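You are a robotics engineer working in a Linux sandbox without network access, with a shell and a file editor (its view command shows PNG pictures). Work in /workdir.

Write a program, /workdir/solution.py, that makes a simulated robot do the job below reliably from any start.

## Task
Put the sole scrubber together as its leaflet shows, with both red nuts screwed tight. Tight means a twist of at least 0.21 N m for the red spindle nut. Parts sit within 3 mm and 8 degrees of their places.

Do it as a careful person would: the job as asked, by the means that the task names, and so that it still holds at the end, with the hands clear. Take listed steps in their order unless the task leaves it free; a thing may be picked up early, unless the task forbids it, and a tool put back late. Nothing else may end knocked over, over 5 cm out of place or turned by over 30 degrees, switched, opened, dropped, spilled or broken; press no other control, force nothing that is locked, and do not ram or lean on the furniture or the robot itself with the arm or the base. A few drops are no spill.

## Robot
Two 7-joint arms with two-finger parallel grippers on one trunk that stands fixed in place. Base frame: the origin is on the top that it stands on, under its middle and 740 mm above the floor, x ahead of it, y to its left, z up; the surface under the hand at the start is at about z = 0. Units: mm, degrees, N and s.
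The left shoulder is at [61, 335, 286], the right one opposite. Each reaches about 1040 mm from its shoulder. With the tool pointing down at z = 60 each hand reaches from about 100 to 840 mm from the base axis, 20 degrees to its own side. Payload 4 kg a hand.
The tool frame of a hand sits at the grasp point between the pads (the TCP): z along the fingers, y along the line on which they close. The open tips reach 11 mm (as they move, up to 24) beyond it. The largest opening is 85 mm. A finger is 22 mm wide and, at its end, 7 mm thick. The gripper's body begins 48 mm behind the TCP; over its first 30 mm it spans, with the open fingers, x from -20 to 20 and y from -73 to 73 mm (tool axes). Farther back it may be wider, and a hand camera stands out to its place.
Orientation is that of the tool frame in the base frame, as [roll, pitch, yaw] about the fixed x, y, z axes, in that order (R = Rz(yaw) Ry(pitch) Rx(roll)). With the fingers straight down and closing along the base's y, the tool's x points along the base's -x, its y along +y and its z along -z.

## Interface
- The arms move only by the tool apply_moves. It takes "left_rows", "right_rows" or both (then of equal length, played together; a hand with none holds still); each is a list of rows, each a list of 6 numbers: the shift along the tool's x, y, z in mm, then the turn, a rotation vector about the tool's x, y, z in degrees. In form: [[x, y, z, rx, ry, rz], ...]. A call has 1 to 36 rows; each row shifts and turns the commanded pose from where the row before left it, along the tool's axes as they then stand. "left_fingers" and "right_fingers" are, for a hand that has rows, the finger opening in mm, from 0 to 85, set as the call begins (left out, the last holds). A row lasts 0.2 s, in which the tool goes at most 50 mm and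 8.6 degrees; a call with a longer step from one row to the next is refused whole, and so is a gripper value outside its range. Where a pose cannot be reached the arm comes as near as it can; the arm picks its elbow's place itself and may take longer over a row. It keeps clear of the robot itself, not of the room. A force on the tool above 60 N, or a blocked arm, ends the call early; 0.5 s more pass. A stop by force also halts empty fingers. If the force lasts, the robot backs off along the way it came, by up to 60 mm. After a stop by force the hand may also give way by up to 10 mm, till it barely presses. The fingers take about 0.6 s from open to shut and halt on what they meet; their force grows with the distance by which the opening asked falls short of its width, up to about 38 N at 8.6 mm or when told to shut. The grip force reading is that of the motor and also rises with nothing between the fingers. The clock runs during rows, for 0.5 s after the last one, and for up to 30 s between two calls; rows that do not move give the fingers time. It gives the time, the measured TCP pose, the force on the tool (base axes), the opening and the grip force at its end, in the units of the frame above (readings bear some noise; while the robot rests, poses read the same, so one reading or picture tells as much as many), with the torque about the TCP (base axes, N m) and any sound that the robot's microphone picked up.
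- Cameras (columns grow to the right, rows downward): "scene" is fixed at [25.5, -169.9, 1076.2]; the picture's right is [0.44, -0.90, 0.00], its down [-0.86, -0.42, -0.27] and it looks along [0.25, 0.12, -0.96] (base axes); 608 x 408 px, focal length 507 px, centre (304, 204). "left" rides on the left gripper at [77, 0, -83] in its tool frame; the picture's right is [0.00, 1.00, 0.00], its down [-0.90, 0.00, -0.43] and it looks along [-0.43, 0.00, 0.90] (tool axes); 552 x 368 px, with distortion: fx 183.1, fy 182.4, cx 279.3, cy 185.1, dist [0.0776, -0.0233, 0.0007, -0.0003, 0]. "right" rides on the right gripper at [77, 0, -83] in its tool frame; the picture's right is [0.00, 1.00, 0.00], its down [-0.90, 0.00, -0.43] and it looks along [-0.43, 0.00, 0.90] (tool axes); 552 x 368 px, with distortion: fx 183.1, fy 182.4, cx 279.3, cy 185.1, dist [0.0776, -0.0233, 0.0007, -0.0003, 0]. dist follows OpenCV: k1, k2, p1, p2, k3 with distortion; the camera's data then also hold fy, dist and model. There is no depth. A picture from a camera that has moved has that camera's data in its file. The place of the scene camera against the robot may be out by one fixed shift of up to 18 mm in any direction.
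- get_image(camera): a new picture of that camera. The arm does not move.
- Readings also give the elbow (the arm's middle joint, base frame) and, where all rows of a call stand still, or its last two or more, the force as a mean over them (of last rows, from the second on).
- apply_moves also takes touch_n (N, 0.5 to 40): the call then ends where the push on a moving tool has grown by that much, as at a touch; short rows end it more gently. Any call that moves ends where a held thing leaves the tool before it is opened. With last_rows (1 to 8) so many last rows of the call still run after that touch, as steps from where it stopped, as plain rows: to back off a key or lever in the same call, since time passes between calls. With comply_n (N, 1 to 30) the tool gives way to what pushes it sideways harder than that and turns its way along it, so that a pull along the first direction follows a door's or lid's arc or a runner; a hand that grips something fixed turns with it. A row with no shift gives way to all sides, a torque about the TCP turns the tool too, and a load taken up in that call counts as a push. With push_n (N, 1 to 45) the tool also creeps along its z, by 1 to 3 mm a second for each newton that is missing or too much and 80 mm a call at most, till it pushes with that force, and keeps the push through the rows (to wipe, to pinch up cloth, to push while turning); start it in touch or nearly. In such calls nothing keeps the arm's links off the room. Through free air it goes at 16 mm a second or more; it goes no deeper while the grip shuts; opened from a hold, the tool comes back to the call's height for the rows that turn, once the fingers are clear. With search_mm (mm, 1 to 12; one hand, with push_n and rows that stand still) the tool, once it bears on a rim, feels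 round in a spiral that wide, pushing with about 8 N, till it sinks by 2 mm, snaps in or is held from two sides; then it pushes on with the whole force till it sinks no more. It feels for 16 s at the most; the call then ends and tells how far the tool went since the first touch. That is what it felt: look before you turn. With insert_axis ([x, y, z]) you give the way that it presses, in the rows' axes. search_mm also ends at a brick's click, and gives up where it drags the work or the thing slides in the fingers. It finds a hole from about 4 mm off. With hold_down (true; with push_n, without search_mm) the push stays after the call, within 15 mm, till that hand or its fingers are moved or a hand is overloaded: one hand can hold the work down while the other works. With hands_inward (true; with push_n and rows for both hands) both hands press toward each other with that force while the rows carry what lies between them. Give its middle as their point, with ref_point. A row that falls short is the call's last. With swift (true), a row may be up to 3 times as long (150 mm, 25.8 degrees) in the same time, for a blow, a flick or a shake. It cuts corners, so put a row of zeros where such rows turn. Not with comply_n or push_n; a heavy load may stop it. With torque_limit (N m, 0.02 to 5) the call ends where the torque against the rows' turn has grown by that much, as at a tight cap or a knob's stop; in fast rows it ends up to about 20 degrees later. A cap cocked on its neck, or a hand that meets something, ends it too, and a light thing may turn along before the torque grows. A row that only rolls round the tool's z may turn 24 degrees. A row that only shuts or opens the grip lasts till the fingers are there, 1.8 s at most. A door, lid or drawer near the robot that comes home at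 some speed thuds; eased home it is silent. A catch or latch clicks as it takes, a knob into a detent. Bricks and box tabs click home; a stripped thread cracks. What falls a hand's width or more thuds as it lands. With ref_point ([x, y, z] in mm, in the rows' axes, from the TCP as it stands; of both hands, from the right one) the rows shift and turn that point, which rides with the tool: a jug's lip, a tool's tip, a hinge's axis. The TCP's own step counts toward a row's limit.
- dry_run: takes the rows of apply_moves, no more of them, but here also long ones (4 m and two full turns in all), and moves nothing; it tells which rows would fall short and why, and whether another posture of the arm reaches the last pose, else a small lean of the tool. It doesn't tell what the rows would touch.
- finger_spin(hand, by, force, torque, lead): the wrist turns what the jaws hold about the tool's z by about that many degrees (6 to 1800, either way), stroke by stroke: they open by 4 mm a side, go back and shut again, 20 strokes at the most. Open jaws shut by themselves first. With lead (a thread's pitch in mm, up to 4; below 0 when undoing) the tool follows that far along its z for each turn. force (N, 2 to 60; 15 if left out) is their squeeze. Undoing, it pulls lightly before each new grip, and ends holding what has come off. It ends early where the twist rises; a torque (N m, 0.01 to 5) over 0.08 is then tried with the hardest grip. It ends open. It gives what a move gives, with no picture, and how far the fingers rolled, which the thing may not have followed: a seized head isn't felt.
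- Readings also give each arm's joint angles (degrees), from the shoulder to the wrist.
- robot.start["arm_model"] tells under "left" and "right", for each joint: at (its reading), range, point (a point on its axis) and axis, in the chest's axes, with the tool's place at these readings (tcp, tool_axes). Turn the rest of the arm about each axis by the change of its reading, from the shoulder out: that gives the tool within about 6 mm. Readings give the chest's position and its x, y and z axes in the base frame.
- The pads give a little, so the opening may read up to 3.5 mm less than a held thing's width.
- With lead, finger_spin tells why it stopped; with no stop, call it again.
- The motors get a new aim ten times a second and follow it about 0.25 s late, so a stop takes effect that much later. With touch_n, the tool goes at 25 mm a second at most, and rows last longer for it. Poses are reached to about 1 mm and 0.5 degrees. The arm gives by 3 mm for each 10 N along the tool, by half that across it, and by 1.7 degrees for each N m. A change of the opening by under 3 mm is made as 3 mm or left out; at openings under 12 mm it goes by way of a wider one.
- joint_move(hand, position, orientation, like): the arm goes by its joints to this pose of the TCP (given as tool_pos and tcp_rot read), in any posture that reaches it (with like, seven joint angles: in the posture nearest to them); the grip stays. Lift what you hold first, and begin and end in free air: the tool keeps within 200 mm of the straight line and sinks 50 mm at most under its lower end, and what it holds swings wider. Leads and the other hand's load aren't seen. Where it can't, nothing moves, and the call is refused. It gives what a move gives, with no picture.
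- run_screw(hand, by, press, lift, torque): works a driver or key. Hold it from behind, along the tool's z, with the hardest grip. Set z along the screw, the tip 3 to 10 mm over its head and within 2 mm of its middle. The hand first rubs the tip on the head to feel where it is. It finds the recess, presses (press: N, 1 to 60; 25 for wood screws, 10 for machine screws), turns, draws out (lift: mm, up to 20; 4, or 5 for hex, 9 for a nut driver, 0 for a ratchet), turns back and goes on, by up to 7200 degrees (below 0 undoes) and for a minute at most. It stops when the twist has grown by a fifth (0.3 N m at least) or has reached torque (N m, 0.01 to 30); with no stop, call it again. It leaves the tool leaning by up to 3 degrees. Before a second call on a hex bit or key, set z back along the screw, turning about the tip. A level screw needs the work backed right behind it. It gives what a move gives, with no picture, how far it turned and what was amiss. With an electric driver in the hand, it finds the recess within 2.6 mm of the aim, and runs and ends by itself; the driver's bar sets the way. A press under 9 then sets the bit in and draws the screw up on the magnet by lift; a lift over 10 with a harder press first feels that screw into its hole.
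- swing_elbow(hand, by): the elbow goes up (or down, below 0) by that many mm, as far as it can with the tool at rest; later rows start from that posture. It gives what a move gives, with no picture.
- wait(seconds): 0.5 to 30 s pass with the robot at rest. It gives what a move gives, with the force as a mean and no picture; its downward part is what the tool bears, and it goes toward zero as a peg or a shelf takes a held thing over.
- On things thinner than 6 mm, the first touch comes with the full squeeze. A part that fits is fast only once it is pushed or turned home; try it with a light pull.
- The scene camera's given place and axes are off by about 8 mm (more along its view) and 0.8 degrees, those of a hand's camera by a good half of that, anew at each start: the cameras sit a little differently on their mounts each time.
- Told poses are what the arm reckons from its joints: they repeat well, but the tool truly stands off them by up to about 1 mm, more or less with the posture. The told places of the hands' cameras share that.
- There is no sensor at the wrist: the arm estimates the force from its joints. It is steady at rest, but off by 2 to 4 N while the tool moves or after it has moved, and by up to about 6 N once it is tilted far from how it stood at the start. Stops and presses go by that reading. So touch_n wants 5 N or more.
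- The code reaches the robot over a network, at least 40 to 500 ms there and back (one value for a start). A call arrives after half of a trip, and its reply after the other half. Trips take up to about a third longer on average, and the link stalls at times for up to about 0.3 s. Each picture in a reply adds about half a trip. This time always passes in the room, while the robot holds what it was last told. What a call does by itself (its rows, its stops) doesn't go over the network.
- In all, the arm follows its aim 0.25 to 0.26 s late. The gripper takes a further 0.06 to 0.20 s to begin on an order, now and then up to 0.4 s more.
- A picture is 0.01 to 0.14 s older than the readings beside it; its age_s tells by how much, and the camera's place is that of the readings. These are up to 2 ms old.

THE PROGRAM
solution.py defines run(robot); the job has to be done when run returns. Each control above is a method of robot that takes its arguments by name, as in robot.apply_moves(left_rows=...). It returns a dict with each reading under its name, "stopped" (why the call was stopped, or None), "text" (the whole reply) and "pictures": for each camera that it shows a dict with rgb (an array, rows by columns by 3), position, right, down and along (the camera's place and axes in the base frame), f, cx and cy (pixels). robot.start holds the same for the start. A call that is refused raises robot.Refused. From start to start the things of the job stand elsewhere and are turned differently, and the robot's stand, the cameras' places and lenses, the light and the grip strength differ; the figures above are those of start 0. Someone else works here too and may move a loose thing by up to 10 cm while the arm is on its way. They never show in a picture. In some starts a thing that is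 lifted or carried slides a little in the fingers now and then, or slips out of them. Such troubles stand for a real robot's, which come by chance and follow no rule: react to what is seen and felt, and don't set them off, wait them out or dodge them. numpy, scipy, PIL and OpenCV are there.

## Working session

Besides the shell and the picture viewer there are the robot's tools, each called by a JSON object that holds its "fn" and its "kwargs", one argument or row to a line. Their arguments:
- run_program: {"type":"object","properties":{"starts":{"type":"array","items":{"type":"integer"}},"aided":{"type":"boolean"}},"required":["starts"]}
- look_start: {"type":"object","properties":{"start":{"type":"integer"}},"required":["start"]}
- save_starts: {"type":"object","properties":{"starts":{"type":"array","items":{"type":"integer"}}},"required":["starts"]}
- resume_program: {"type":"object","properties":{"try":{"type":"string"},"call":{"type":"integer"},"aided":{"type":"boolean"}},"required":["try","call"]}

Start 0 reads:
clock: 0.0
left_tool_pos: [355.4, 123.5, 375.1]
left_tcp_rot: [180.0, 0.0, -180.0]
left_force: [0.0, 0.0, 0.0]
left_ft_torque: [0.0, 0.0, 0.0]
left_width: 85.3
left_grasp_force: 0.1
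left_joint angles: [11.5, 7.9, -27.2, 86.4, 3.6, 86.6, 141.3]
left_elbow: [114.9, 325.0, 703.2]
right_tool_pos: [407.9, -212.5, 333.8]
right_tcp_rot: [180.0, 0.1, -180.0]
right_force: [0.0, 0.0, 0.0]
right_ft_torque: [0.0, 0.0, 0.0]
right_width: 85.3
right_grasp_force: 0.1
right_joint angles: [-34.3, 20.9, -73.1, 91.4, 20.2, 82.7, 139.6]
right_elbow: [174.0, -420.1, 681.0]
chest position: [0.1, 0.2, 285.8]
chest axes: [[1.0, -0.0002, 0.0], [0.0002, 1.0, 0.0], [0.0, 0.0, 1.0]]
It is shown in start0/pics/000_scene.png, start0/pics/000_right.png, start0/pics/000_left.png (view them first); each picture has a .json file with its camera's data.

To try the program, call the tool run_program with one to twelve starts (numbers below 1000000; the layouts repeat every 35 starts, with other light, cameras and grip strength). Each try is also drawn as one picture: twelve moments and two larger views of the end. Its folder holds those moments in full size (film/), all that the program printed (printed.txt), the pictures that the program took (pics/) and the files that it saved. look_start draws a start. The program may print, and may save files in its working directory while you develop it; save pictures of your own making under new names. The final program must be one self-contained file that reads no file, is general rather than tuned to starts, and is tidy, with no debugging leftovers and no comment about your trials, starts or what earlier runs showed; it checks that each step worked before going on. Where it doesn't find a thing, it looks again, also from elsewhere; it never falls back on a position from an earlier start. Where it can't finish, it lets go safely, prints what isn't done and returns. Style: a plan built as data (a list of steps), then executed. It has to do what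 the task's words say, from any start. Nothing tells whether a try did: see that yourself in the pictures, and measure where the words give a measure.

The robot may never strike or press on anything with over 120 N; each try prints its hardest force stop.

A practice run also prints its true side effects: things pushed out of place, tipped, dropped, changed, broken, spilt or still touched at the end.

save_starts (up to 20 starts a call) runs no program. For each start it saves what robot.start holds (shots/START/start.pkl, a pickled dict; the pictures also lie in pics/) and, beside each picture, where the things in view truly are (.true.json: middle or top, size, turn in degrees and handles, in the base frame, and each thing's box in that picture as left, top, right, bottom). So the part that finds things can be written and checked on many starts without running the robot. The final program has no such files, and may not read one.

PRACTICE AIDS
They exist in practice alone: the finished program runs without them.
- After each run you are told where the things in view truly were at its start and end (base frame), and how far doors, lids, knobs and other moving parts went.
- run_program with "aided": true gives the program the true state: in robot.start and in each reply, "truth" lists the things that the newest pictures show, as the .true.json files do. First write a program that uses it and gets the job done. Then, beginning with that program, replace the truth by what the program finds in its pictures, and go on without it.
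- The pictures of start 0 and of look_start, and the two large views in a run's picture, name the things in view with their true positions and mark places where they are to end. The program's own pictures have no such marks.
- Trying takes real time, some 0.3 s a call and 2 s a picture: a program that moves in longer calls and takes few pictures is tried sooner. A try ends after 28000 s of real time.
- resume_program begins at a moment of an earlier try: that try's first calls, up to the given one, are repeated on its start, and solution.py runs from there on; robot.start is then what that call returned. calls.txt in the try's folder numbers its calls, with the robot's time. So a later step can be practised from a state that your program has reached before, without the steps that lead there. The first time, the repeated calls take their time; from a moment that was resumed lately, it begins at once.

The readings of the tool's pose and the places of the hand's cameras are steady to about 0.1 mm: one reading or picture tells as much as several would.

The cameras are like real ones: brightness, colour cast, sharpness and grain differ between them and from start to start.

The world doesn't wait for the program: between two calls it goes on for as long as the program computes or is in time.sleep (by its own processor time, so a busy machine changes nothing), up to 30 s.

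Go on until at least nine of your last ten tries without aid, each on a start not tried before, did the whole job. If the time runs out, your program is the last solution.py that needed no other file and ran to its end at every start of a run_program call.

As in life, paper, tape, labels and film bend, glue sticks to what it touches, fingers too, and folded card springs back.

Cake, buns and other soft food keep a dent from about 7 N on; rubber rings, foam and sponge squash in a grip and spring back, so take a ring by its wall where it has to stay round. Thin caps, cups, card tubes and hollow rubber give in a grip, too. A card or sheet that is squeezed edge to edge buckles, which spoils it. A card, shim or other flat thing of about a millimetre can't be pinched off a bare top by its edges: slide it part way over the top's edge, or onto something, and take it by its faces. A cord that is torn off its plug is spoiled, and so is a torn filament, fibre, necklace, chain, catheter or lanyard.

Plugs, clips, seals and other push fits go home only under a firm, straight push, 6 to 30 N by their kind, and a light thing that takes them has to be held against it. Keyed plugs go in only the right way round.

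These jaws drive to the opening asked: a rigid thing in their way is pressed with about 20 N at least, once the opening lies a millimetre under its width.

```bash
cd /workdir; ls -laR . | head -50; cat start0/pics/*.json; nproc; free -g; python3 -c "import numpy, scipy, cv2, sys; print(numpy.__version__, scipy.__version__, cv2.__version__, sys.version)"
```

```text
.:
total 16
drwxr-xr-x  4 agent agent 4096 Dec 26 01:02 .
drwxr-xr-x 22 root  root  4096 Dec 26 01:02 ..
drwxr-xr-x  2 agent agent 4096 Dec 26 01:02 pics
drwxr-xr-x  3 agent agent 4096 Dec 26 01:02 start0

./pics:
total 8
drwxr-xr-x 2 agent agent 4096 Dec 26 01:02 .
drwxr-xr-x 4 agent agent 4096 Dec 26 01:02 ..

./start0:
total 12
drwxr-xr-x 3 agent agent 4096 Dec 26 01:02 .
drwxr-xr-x 4 agent agent 4096 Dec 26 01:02 ..
drwxr-xr-x 2 agent agent 4096 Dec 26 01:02 pics

./start0/pics:
total 976
drwxr-xr-x 2 agent agent   4096 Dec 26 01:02 .
drwxr-xr-x 3 agent agent   4096 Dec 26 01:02 ..
-rw-r--r-- 1 agent agent    273 Jan  1  1970 000_left.json
-rw-r--r-- 1 agent agent 269182 Jan  1  1970 000_left.png
-rw-r--r-- 1 agent agent    273 Jan  1  1970 000_right.json
-rw-r--r-- 1 agent agent 284554 Jan  1  1970 000_right.png
-rw-r--r-- 1 agent agent    194 Jan  1  1970 000_scene.json
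-rw-r--r-- 1 agent agent 418974 Jan  1  1970 000_scene.png
{"position": [279.0, 123.7, 459.6], "right": [0.0009, 1.0, -0.0002], "down": [0.9031, -0.0007, 0.4294], "along": [0.4294, -0.0006, -0.9031], "f": 183.1, "cx": 279.3, "cy": 185.1, "fy": 182.4, "dist": [0.0776, -0.0233, 0.0007, -0.0003, 0], "model": "radial", "age_s": 0.111}{"position": [330.5, -213.2, 417.8], "right": [0.0015, 1.0, 0.0004], "down": [0.9026, -0.0015, 0.4303], "along": [0.4303, -0.0003, -0.9026], "f": 183.1, "cx": 279.3, "cy": 185.1, "fy": 182.4, "dist": [0.0776, -0.0233, 0.0007, -0.0003, 0], "model": "radial", "age_s": 0.128}{"position": [25.5, -169.9, 1076.2], "right": [0.4393, -0.8983, 0.0], "down": [-0.8639, -0.4225, -0.2741], "along": [0.2462, 0.1204, -0.9617], "f": 506.6, "cx": 304.0, "cy": 204.0, "age_s": 0.1}2
               total        used        free      shared  buff/cache   available
Mem:               3           0           3           0           0           3
Swap:              0           0           0
2.3.5 1.16.1 4.12.0 3.13.15 (main, Aug  5 2026, 12:25:43) [GCC 15.3.0]
```

View /workdir/start0/pics/000_scene.png

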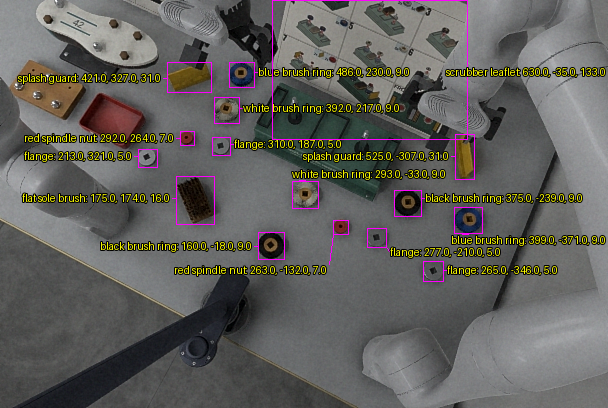

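View /workdir/start0/pics/000_right.png

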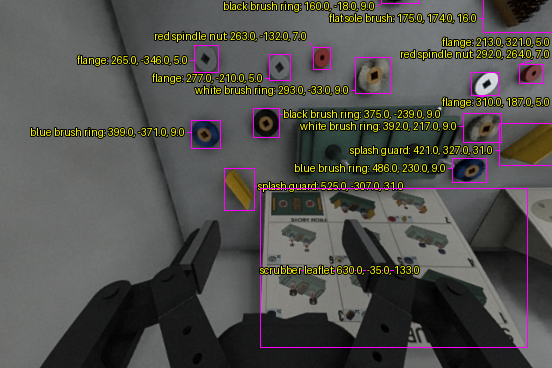

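View /workdir/start0/pics/000_left.png

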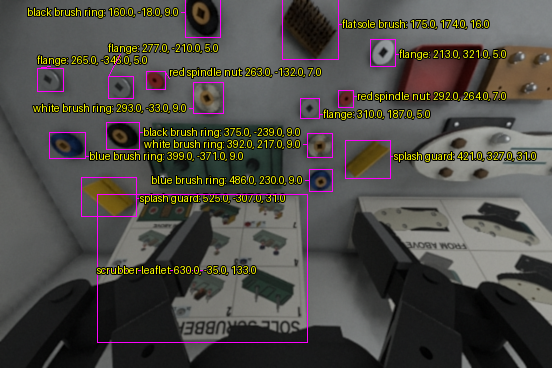

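{"fn": "save_starts", "kwargs": {
  "starts": [0,1,2,3,4,5,6,7,8,9,10,11,12,13,14,15,16,17,18,19]
}}

```text
shots/0: start.pkl, pics/000_scene.true.json, pics/000_right.true.json, pics/000_left.true.json
shots/1: start.pkl, pics/000_scene.true.json, pics/000_right.true.json, pics/000_left.true.json
shots/2: start.pkl, pics/000_scene.true.json, pics/000_right.true.json, pics/000_left.true.json
shots/3: start.pkl, pics/000_scene.true.json, pics/000_right.true.json, pics/000_left.true.json
shots/4: start.pkl, pics/000_scene.true.json, pics/000_right.true.json, pics/000_left.true.json
shots/5: start.pkl, pics/000_scene.true.json, pics/000_right.true.json, pics/000_left.true.json
shots/6: start.pkl, pics/000_scene.true.json, pics/000_right.true.json, pics/000_left.true.json
shots/7: start.pkl, pics/000_scene.true.json, pics/000_right.true.json, pics/000_left.true.json
shots/8: start.pkl, pics/000_scene.true.json, pics/000_right.true.json, pics/000_left.true.json
shots/9: start.pkl, pics/000_scene.true.json, pics/000_right.true.json, pics/000_left.true.json
shots/10: start.pkl, pics/000_scene.true.json, pics/000_right.true.json, pics/000_left.true.json
shots/11: start.pkl, pics/000_scene.true.json, pics/000_right.true.json, pics/000_left.true.json
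shots/12: start.pkl, pics/000_scene.true.json, pics/000_right.true.json, pics/000_left.true.json
shots/13: start.pkl, pics/000_scene.true.json, pics/000_right.true.json, pics/000_left.true.json
shots/14: start.pkl, pics/000_scene.true.json, pics/000_right.true.json, pics/000_left.true.json
shots/15: start.pkl, pics/000_scene.true.json, pics/000_right.true.json, pics/000_left.true.json
shots/16: start.pkl, pics/000_scene.true.json, pics/000_right.true.json, pics/000_left.true.json
shots/17: start.pkl, pics/000_scene.true.json, pics/000_right.true.json, pics/000_left.true.json
shots/18: start.pkl, pics/000_scene.true.json, pics/000_right.true.json, pics/000_left.true.json
shots/19: start.pkl, pics/000_scene.true.json, pics/000_right.true.json, pics/000_left.true.json
```

{"fn": "look_start", "kwargs": {
  "start": 1
}}

```text
clock: 0.0
left_tool_pos: [454.4, 72.3, 368.2]
left_tcp_rot: [-180.0, 0.0, 180.0]
left_force: [0.0, 0.0, 0.0]
left_ft_torque: [0.0, 0.0, 0.0]
left_width: 85.3
left_grasp_force: 0.1
left_joint angles: [21.1, 23.2, -19.7, 67.4, 7.6, 90.6, 140.8]
left_elbow: [215.0, 275.9, 672.9]
right_tool_pos: [407.8, -358.7, 327.9]
right_tcp_rot: [-180.0, -0.1, 180.0]
right_force: [0.0, 0.0, 0.0]
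right_ft_torque: [0.0, 0.0, 0.0]
right_width: 85.3
right_grasp_force: 0.0
right_joint angles: [-128.7, -41.5, -71.6, 95.1, -39.4, 98.2, -124.0]
right_elbow: [230.1, -103.0, 596.9]
chest position: [0.1, -0.0, 285.9]
chest axes: [[1.0, -0.0002, 0.0], [0.0002, 1.0, 0.0], [0.0, 0.0, 1.0]]
pictures: runs/002_start1/pics/000_scene.png, runs/002_start1/pics/000_right.png, runs/002_start1/pics/000_left.png
```

```bash
cd /workdir; ls -R shots/0; cat shots/0/pics/000_scene.true.json; echo; python3 -c "
import pickle
d=pickle.load(open('shots/0/start.pkl','rb'))
for k,v in d.items():
    if k=='pictures':
        for c,p in v.items(): print(c,{a:(b if a!='rgb' else b.shape) for a,b in p.items()})
    else: print(k,repr(v))
"
```

```text
shots/0:
pics
start.pkl

shots/0/pics:
000_left.json
000_left.png
000_left.true.json
000_right.json
000_right.png
000_right.true.json
000_scene.json
000_scene.png
000_scene.true.json
{"time_s": 0.0, "things": [{"name": "black brush ring", "centre": [160.0, -18.0, 9.0], "size": [55.0, 55.0, 18.0], "yaw": 155.0, "tilt": 0, "foot_top_z": [0.0, 18.0], "box": [258, 232, 284, 259]}, {"name": "blue brush ring", "centre": [486.0, 230.0, 9.0], "size": [55.0, 55.0, 18.0], "yaw": -63.0, "tilt": 0, "foot_top_z": [0.0, 18.0], "box": [229, 62, 254, 87]}, {"name": "white brush ring", "centre": [392.0, 217.0, 9.0], "size": [55.0, 55.0, 18.0], "yaw": -172.0, "tilt": 0, "foot_top_z": [0.0, 18.0], "box": [214, 97, 239, 123]}, {"name": "flange", "centre": [310.0, 187.0, 5.0], "size": [40.0, 40.0, 9.0], "yaw": 133.0, "tilt": 0, "foot_top_z": [0.0, 9.0], "box": [212, 137, 230, 155]}, {"name": "flange", "centre": [213.0, 321.0, 5.0], "size": [40.0, 40.0, 9.0], "yaw": 146.0, "tilt": 0, "foot_top_z": [0.0, 9.0], "box": [138, 149, 157, 167]}, {"name": "splash guard", "centre":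 [421.0, 327.0, 31.0], "size": [18.0, 90.0, 62.0], "yaw": 48.0, "tilt": 0, "foot_top_z": [0.0, 62.0], "box": [167, 62, 211, 92]}, {"name": "black brush ring", "centre": [375.0, -239.0, 9.0], "size": [55.0, 55.0, 18.0], "yaw": 120.0, "tilt": 0, "foot_top_z": [0.0, 18.0], "box": [394, 190, 421, 216]}, {"name": "blue brush ring", "centre": [399.0, -371.0, 9.0], "size": [55.0, 55.0, 18.0], "yaw": -150.0, "tilt": 0, "foot_top_z": [0.0, 18.0], "box": [454, 207, 482, 233]}, {"name": "white brush ring", "centre": [293.0, -33.0, 9.0], "size": [55.0, 55.0, 18.0], "yaw": 20.0, "tilt": 0, "foot_top_z": [0.0, 18.0], "box": [292, 181, 318, 208]}, {"name": "flange", "centre": [265.0, -346.0, 5.0], "size": [40.0, 40.0, 9.0], "yaw": 140.0, "tilt": 0, "foot_top_z": [0.0, 9.0], "box": [423, 261, 443, 281]}, {"name": "flange", "centre": [277.0, -210.0, 5.0], "size": [40.0, 40.0, 9.0], "yaw": -52.0, "tilt": 0, "foot_top_z": [0.0, 9.0], "box": [367, 228, 386, 247]}, {"name": "splash guard", "centre": [525.0, -307.0, 31.0], "size": [18.0, 90.0, 62.0], "yaw": 119.0, "tilt": 0, "foot_top_z": [0.0, 62.0], "box": [455, 134, 474, 179]}, {"name": "flat sole brush", "centre": [175.0, 174.0, 16.0], "size": [50.0, 90.0, 32.0], "yaw": 141.0, "tilt": 0, "foot_top_z": [0.0, 32.0], "box": [176, 176, 214, 224]}, {"name": "red spindle nut", "centre": [292.0, 264.0, 7.0], "size": [30.0, 30.0, 14.0], "yaw": 159.0, "tilt": 0, "foot_top_z": [0.0, 14.0], "box": [180, 131, 194, 145]}, {"name": "red spindle nut", "centre": [263.0, -132.0, 7.0], "size": [30.0, 30.0, 14.0], "yaw": 14.0, "tilt": 0, "foot_top_z": [0.0, 14.0], "box": [333, 220, 348, 234]}, {"name": "scrubber leaflet", "centre": [630.0, -35.0, 133.0], "size": [420.0, 193.0, 265.0], "yaw": -90.0, "tilt": 0, "foot_top_z": [0.0, 265.0], "box": [272, 0, 467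, 139]}]}
stopped None
text 'clock: 0.0\nleft_tool_pos: [355.4, 123.5, 375.1]\nleft_tcp_rot: [180.0, 0.0, -180.0]\nleft_force: [0.0, 0.0, 0.0]\nleft_ft_torque: [0.0, 0.0, 0.0]\nleft_width: 85.3\nleft_grasp_force: 0.1\nleft_joint angles: [11.5, 7.9, -27.2, 86.4, 3.6, 86.6, 141.3]\nleft_elbow: [114.9, 325.0, 703.2]\nright_tool_pos: [407.9, -212.5, 333.8]\nright_tcp_rot: [180.0, 0.1, -180.0]\nright_force: [0.0, 0.0, 0.0]\nright_ft_torque: [0.0, 0.0, 0.0]\nright_width: 85.3\nright_grasp_force: 0.1\nright_joint angles: [-34.3, 20.9, -73.1, 91.4, 20.2, 82.7, 139.6]\nright_elbow: [174.0, -420.1, 681.0]\nchest position: [0.1, 0.2, 285.8]\nchest axes: [[1.0, -0.0002, 0.0], [0.0002, 1.0, 0.0], [0.0, 0.0, 1.0]]'
clock 0.0
left_tool_pos [355.4, 123.5, 375.1]
left_tcp_rot [180.0, 0.0, -180.0]
left_force [0.0, 0.0, 0.0]
left_ft_torque [0.0, 0.0, 0.0]
left_width 85.3
left_grasp_force 0.1
left_joint angles [11.5, 7.9, -27.2, 86.4, 3.6, 86.6, 141.3]
left_elbow [114.9, 325.0, 703.2]
right_tool_pos [407.9, -212.5, 333.8]
right_tcp_rot [180.0, 0.1, -180.0]
right_force [0.0, 0.0, 0.0]
right_ft_torque [0.0, 0.0, 0.0]
right_width 85.3
right_grasp_force 0.1
right_joint angles [-34.3, 20.9, -73.1, 91.4, 20.2, 82.7, 139.6]
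right_elbow [174.0, -420.1, 681.0]
chest position [0.1, 0.2, 285.8]
chest axes [[1.0, -0.0002, 0.0], [0.0002, 1.0, 0.0], [0.0, 0.0, 1.0]]
scene {'position': array([  25.5, -169.9, 1076.2]), 'right': array([ 0.4393, -0.8983,  0.    ]), 'down': array([-0.8639, -0.4225, -0.2741]), 'along': array([ 0.2462,  0.1204, -0.9617]), 'f': 506.6, 'cx': 304.0, 'cy': 204.0, 'age_s': 0.1, 'rgb': (408, 608, 3)}
right {'position': array([ 330.5, -213.2,  417.8]), 'right': array([1.5e-03, 1.0e+00, 4.0e-04]), 'down': array([ 0.9026, -0.0015,  0.4303]), 'along': array([ 4.303e-01, -3.000e-04, -9.026e-01]), 'f': 183.1, 'cx': 279.3, 'cy': 185.1, 'fy': 182.4, 'dist': array([ 0.0776, -0.0233,  0.0007, -0.0003,  0.    ]), 'model': 'radial', 'age_s': 0.128, 'rgb': (368, 552, 3)}
left {'position': array([279. , 123.7, 459.6]), 'right': array([ 9.e-04,  1.e+00, -2.e-04]), 'down': array([ 9.031e-01, -7.000e-04,  4.294e-01]), 'along': array([ 4.294e-01, -6.000e-04, -9.031e-01]), 'f': 183.1, 'cx': 279.3, 'cy': 185.1, 'fy': 182.4, 'dist': array([ 0.0776, -0.0233,  0.0007, -0.0003,  0.    ]), 'model': 'radial', 'age_s': 0.111, 'rgb': (368, 552, 3)}
arm_model {'left': {'at': [11.5, 7.88, -27.23, 86.4, 3.6, 86.61, 141.26], 'range': [[-175.0, 175.0], [-126.0, 126.0], [-175.0, 175.0], [2.0, 145.0], [-175.0, 175.0], [-117.0, 117.0], [-175.0, 175.0]], 'point': [[60.0, 330.0, -128.3], [61.1, 335.3, 0.0], [90.6, 335.8, 208.4], [114.9, 325.0, 417.2], [273.3, 189.9, 405.2], [355.7, 123.6, 398.9], [355.5, 123.5, 231.5]], 'axis': [[0.0, 0.0, -1.0], [0.1993, 0.9799, 0.0], [0.1343, -0.0273, 0.9906], [0.6214, 0.781, -0.0627], [0.7788, -0.6244, -0.0595], [0.6255, 0.7802, -0.0001], [-0.0003, 0.0002, -1.0]], 'slides': [False, False, False, False, False, False, False], 'tcp': [355.5, 123.6, 89.4], 'tool_axes': [[-1.0, -0.0004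, 0.0003], [-0.0004, 1.0, 0.0002], [-0.0003, 0.0002, -1.0]]}, 'right': {'at': [-34.3, 20.93, -73.11, 91.39, 20.17, 82.68, 139.63], 'range': [[-175.0, 175.0], [-126.0, 126.0], [-175.0, 175.0], [2.0, 145.0], [-175.0, 175.0], [-117.0, 117.0], [-175.0, 175.0]], 'point': [[60.0, -330.0, -128.3], [57.0, -334.4, 0.0], [115.5, -382.1, 196.5], [173.9, -419.7, 395.2], [327.8, -281.0, 371.1], [407.8, -212.9, 357.7], [407.8, -212.6, 190.2]], 'axis': [[0.0, 0.0, 1.0], [0.5635, 0.8261, 0.0], [-0.2951, 0.2013, -0.934], [-0.5747, 0.7436, 0.3418], [-0.7559, -0.6423, 0.1263], [-0.6476, 0.762, -0.0003], [-0.001, -0.0005, 1.0]], 'slides': [False, False, False, False, False, False, False], 'tcp': [408.0, -212.6, 48.2], 'tool_axes': [[-1.0, 0.0002, -0.001], [0.0002, 1.0, 0.0005], [0.001, 0.0005, -1.0]]}}
```

View /workdir/runs/002_start1/pics/000_scene.png

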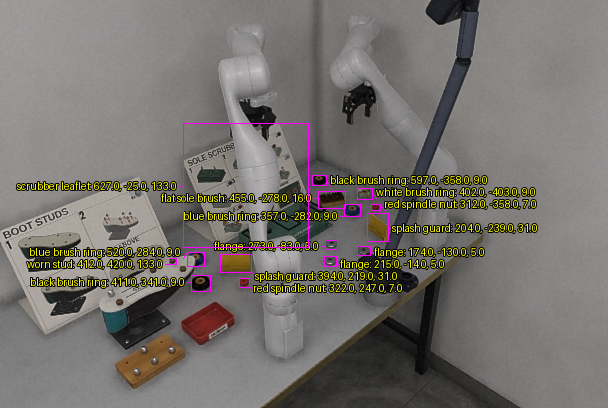

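```bash
cd /workdir; mkdir -p viz; cat > mont.py <<'E'
import sys, cv2, numpy as np
def mont(files, cols, out, scale=1.0):
    ims=[cv2.imread(f) for f in files]
    h=max(i.shape[0] for i in ims); w=max(i.shape[1] for i in ims)
    rows=(len(ims)+cols-1)//cols
    M=np.zeros((rows*h,cols*w,3),np.uint8)
    for k,i in enumerate(ims):
        r,c=divmod(k,cols); M[r*h:r*h+i.shape[0],c*w:c*w+i.shape[1]]=i
        cv2.putText(M,files[k][-32:],(c*w+3,r*h+12),0,0.4,(0,255,255),1)
    if scale!=1: M=cv2.resize(M,None,fx=scale,fy=scale,interpolation=cv2.INTER_CUBIC if scale>1 else cv2.INTER_AREA)
    cv2.imwrite(out,M)
if __name__=='__main__':
    mont(sys.argv[4:],int(sys.argv[2]),sys.argv[1],float(sys.argv[3]))
E
python3 mont.py viz/m1.png 3 1 $(for i in 0 1 2 3 4 5 6 7 8; do echo shots/$i/pics/000_scene.png; done)
python3 mont.py viz/m2.png 3 1 $(for i in 9 10 11 12 13 14 15 16 17; do echo shots/$i/pics/000_scene.png; done)
```

```text
(no output)
```

View /workdir/viz/m1.png

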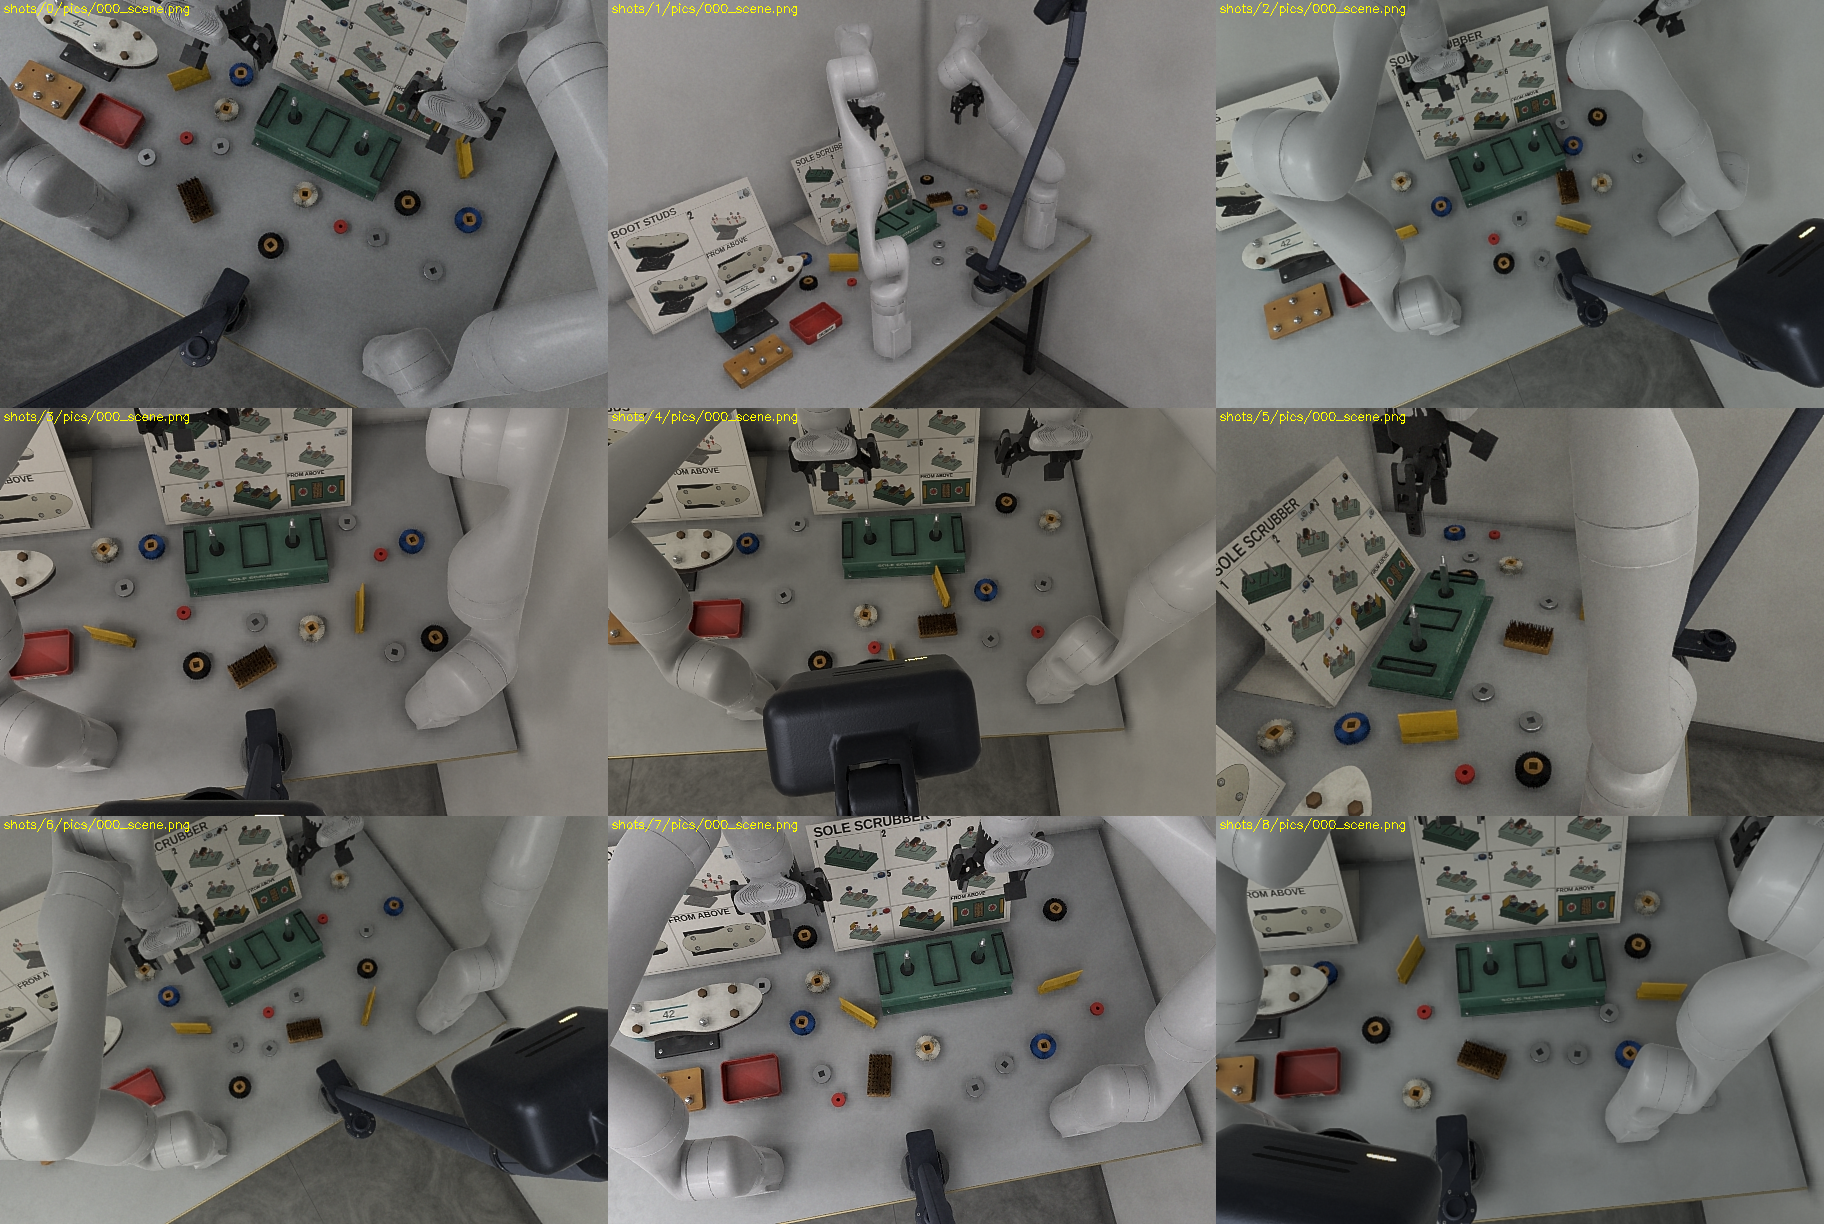

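View /workdir/viz/m2.png

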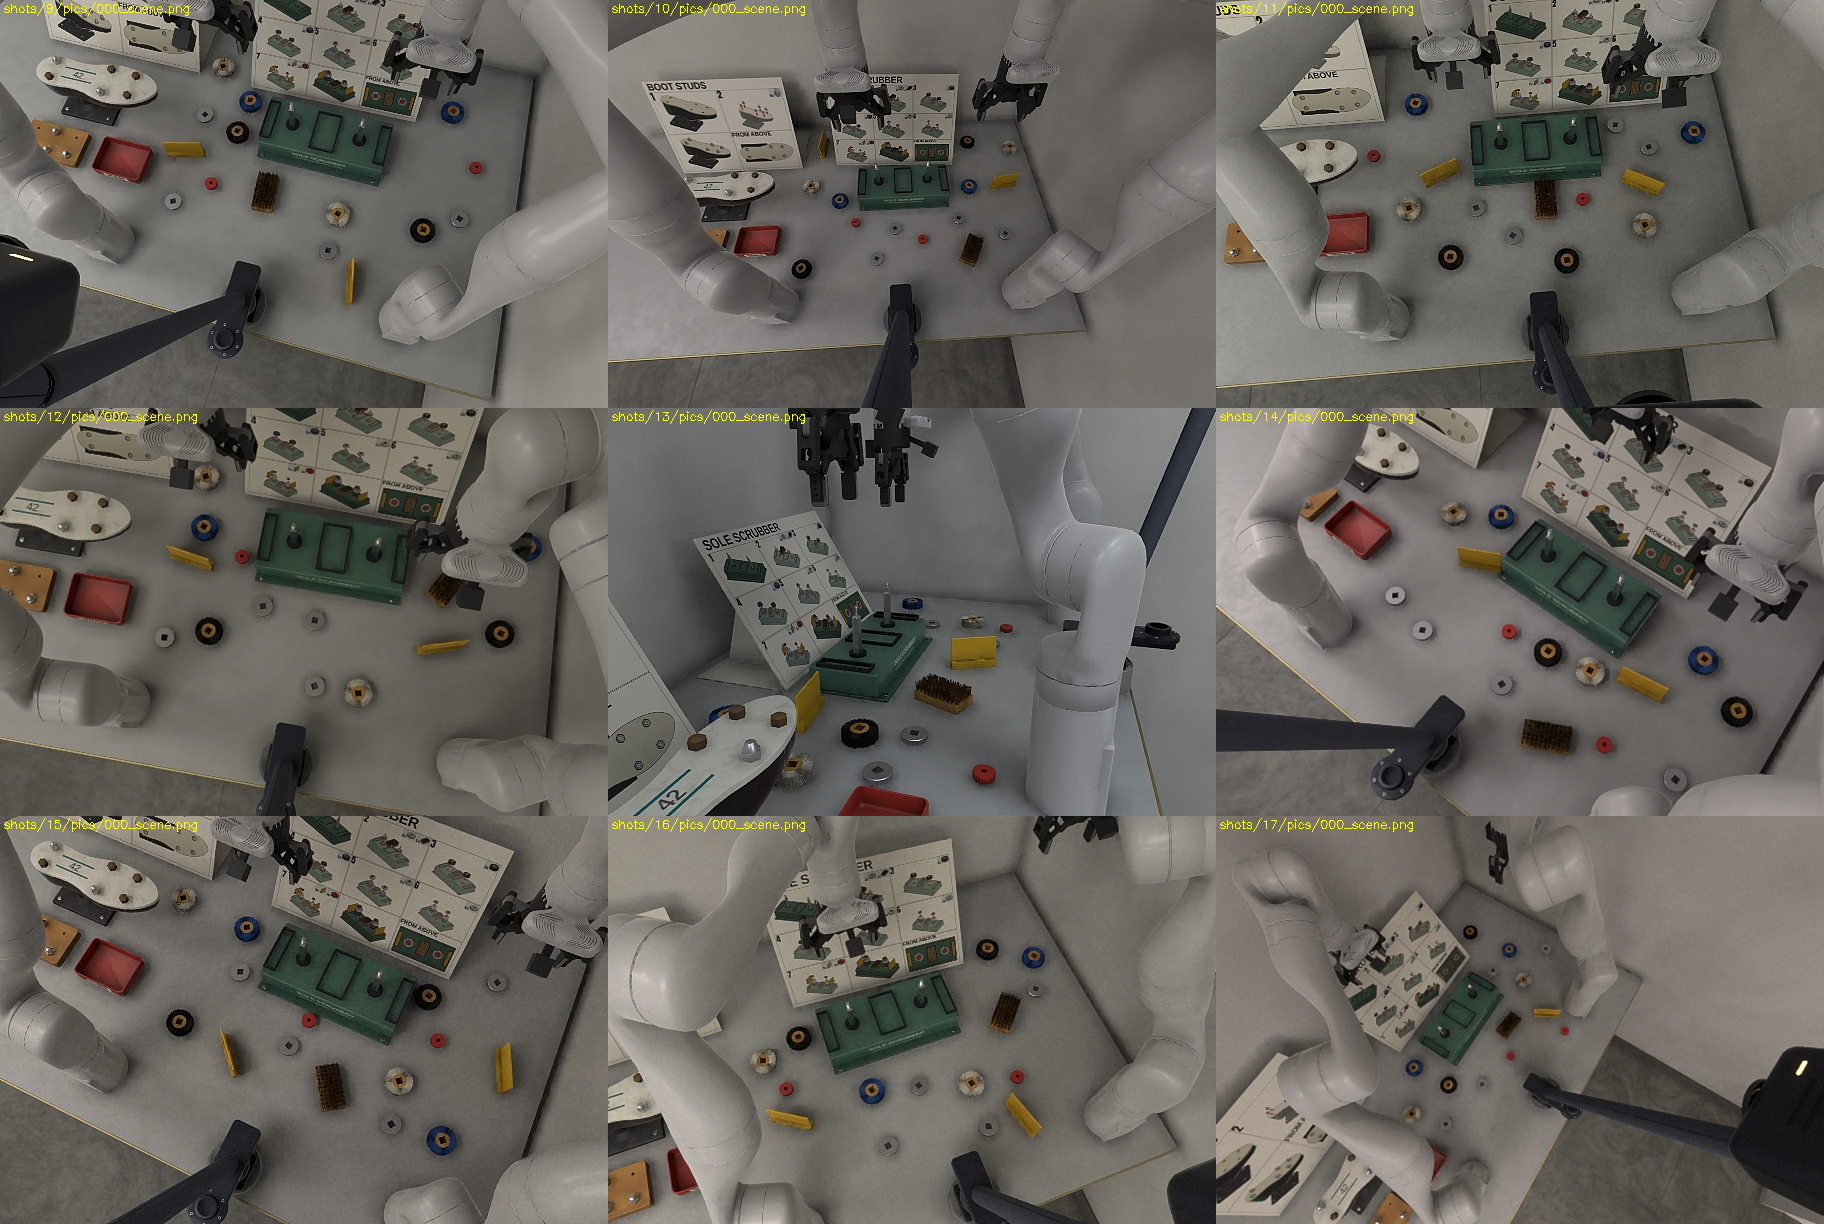

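```bash
cd /workdir; cat > tt.py <<'E'
import json,sys,pickle
def things(s):
    out={}
    for c in ('scene','left','right'):
        for t in json.load(open(f'shots/{s}/pics/000_{c}.true.json'))['things']:
            out[(t['name'],tuple(t['centre']))]=t
    return list(out.values())
if __name__=='__main__':
  names={}
  for s in range(20):
    for t in things(s): names.setdefault(t['name'],[]).append((s,t))
  import numpy as np
  for n,l in names.items():
    c=np.array([t['centre'] for s,t in l]); print(n,len(l),c.min(0),c.max(0),set(tuple(t['size']) for s,t in l),set(k for s,t in l for k in t))
  for s,t in names['scrubber leaflet']: print(s,t['centre'],t['yaw'])
  for s in range(20):
    d=pickle.load(open(f'shots/{s}/start.pkl','rb'))
    print(s,d['left_tool_pos'],d['right_tool_pos'],d['left_joint angles'],d['right_joint angles'],d['left']['f'],d['right']['f'],d['left']['rgb'].shape,d['chest position'],d['arm_model']['left']['point'][0])
E
python3 tt.py
```

```text
black brush ring 40 [ 117. -475.    9.] [623. 341.   9.] {(55.0, 55.0, 18.0)} {'box', 'yaw', 'size', 'centre', 'foot_top_z', 'tilt', 'name'}
blue brush ring 40 [ 183. -454.    9.] [583. 372.   9.] {(55.0, 55.0, 18.0)} {'box', 'yaw', 'size', 'centre', 'foot_top_z', 'tilt', 'name'}
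white brush ring 40 [ 123. -447.    9.] [619. 395.   9.] {(55.0, 55.0, 18.0)} {'box', 'yaw', 'size', 'centre', 'foot_top_z', 'tilt', 'name'}
flange 79 [  85. -484.    5.] [572. 363.   5.] {(40.0, 40.0, 9.0)} {'box', 'yaw', 'size', 'centre', 'foot_top_z', 'tilt', 'name'}
splash guard 40 [ 107. -452.   31.] [625. 368.  31.] {(18.0, 90.0, 62.0)} {'box', 'yaw', 'size', 'centre', 'foot_top_z', 'tilt', 'name'}
flat sole brush 20 [ 103. -278.   16.] [455. 174.  16.] {(50.0, 90.0, 32.0)} {'box', 'yaw', 'size', 'centre', 'foot_top_z', 'tilt', 'name'}
red spindle nut 39 [  49. -448.    7.] [562. 364.   7.] {(30.0, 30.0, 14.0)} {'box', 'yaw', 'size', 'centre', 'foot_top_z', 'tilt', 'name'}
scrubber leaflet 13 [ 570. -170.  133.] [634.  28. 133.] {(420.0, 193.0, 265.0)} {'box', 'yaw', 'size', 'centre', 'foot_top_z', 'tilt', 'name'}
worn stud 9 [360. 270. 133.] [412. 470. 133.] {(16.0, 18.0, 17.0)} {'box', 'yaw', 'size', 'centre', 'foot_top_z', 'tilt', 'name'}
0 [630.0, -35.0, 133.0] -90.0
1 [627.0, -25.0, 133.0] -89.0
2 [570.0, 28.0, 133.0] -91.0
3 [623.0, -36.0, 133.0] -90.0
4 [631.0, -2.0, 133.0] -90.0
8 [582.0, -170.0, 133.0] -90.0
10 [627.0, 3.0, 133.0] -93.0
14 [634.0, 1.0, 133.0] -90.0
15 [632.0, -20.0, 133.0] -90.0
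16 [623.0, 8.0, 133.0] -93.0
17 [582.0, -70.0, 133.0] -90.0
18 [582.0, -70.0, 133.0] -90.0
19 [619.0, -150.0, 133.0] -90.0Traceback (most recent call last):
  File "/workdir/tt.py", line 18, in <module>
    print(s,d['left_tool_pos'],d['right_tool_pos'],d['left_joint angles'],d['right_joint angles'],d['left']['f'],d['right']['f'],d['left']['rgb'].shape,d['chest position'],d['arm_model']['left']['point'][0])
                                                                                                  ~^^^^^^^^
KeyError: 'left'
```

```bash
cd /workdir; python3 -c "
import cv2
for s,box in ((7,(190,0,420,200)),(13,(70,90,330,310)),(5,(0,40,290,310))):
    i=cv2.imread(f'shots/{s}/pics/000_scene.png')[box[1]:box[3],box[0]:box[2]]
    cv2.imwrite(f'viz/c{s}.png',cv2.resize(i,None,fx=4,fy=4,interpolation=cv2.INTER_CUBIC))
"
```

```text
(no output)
```

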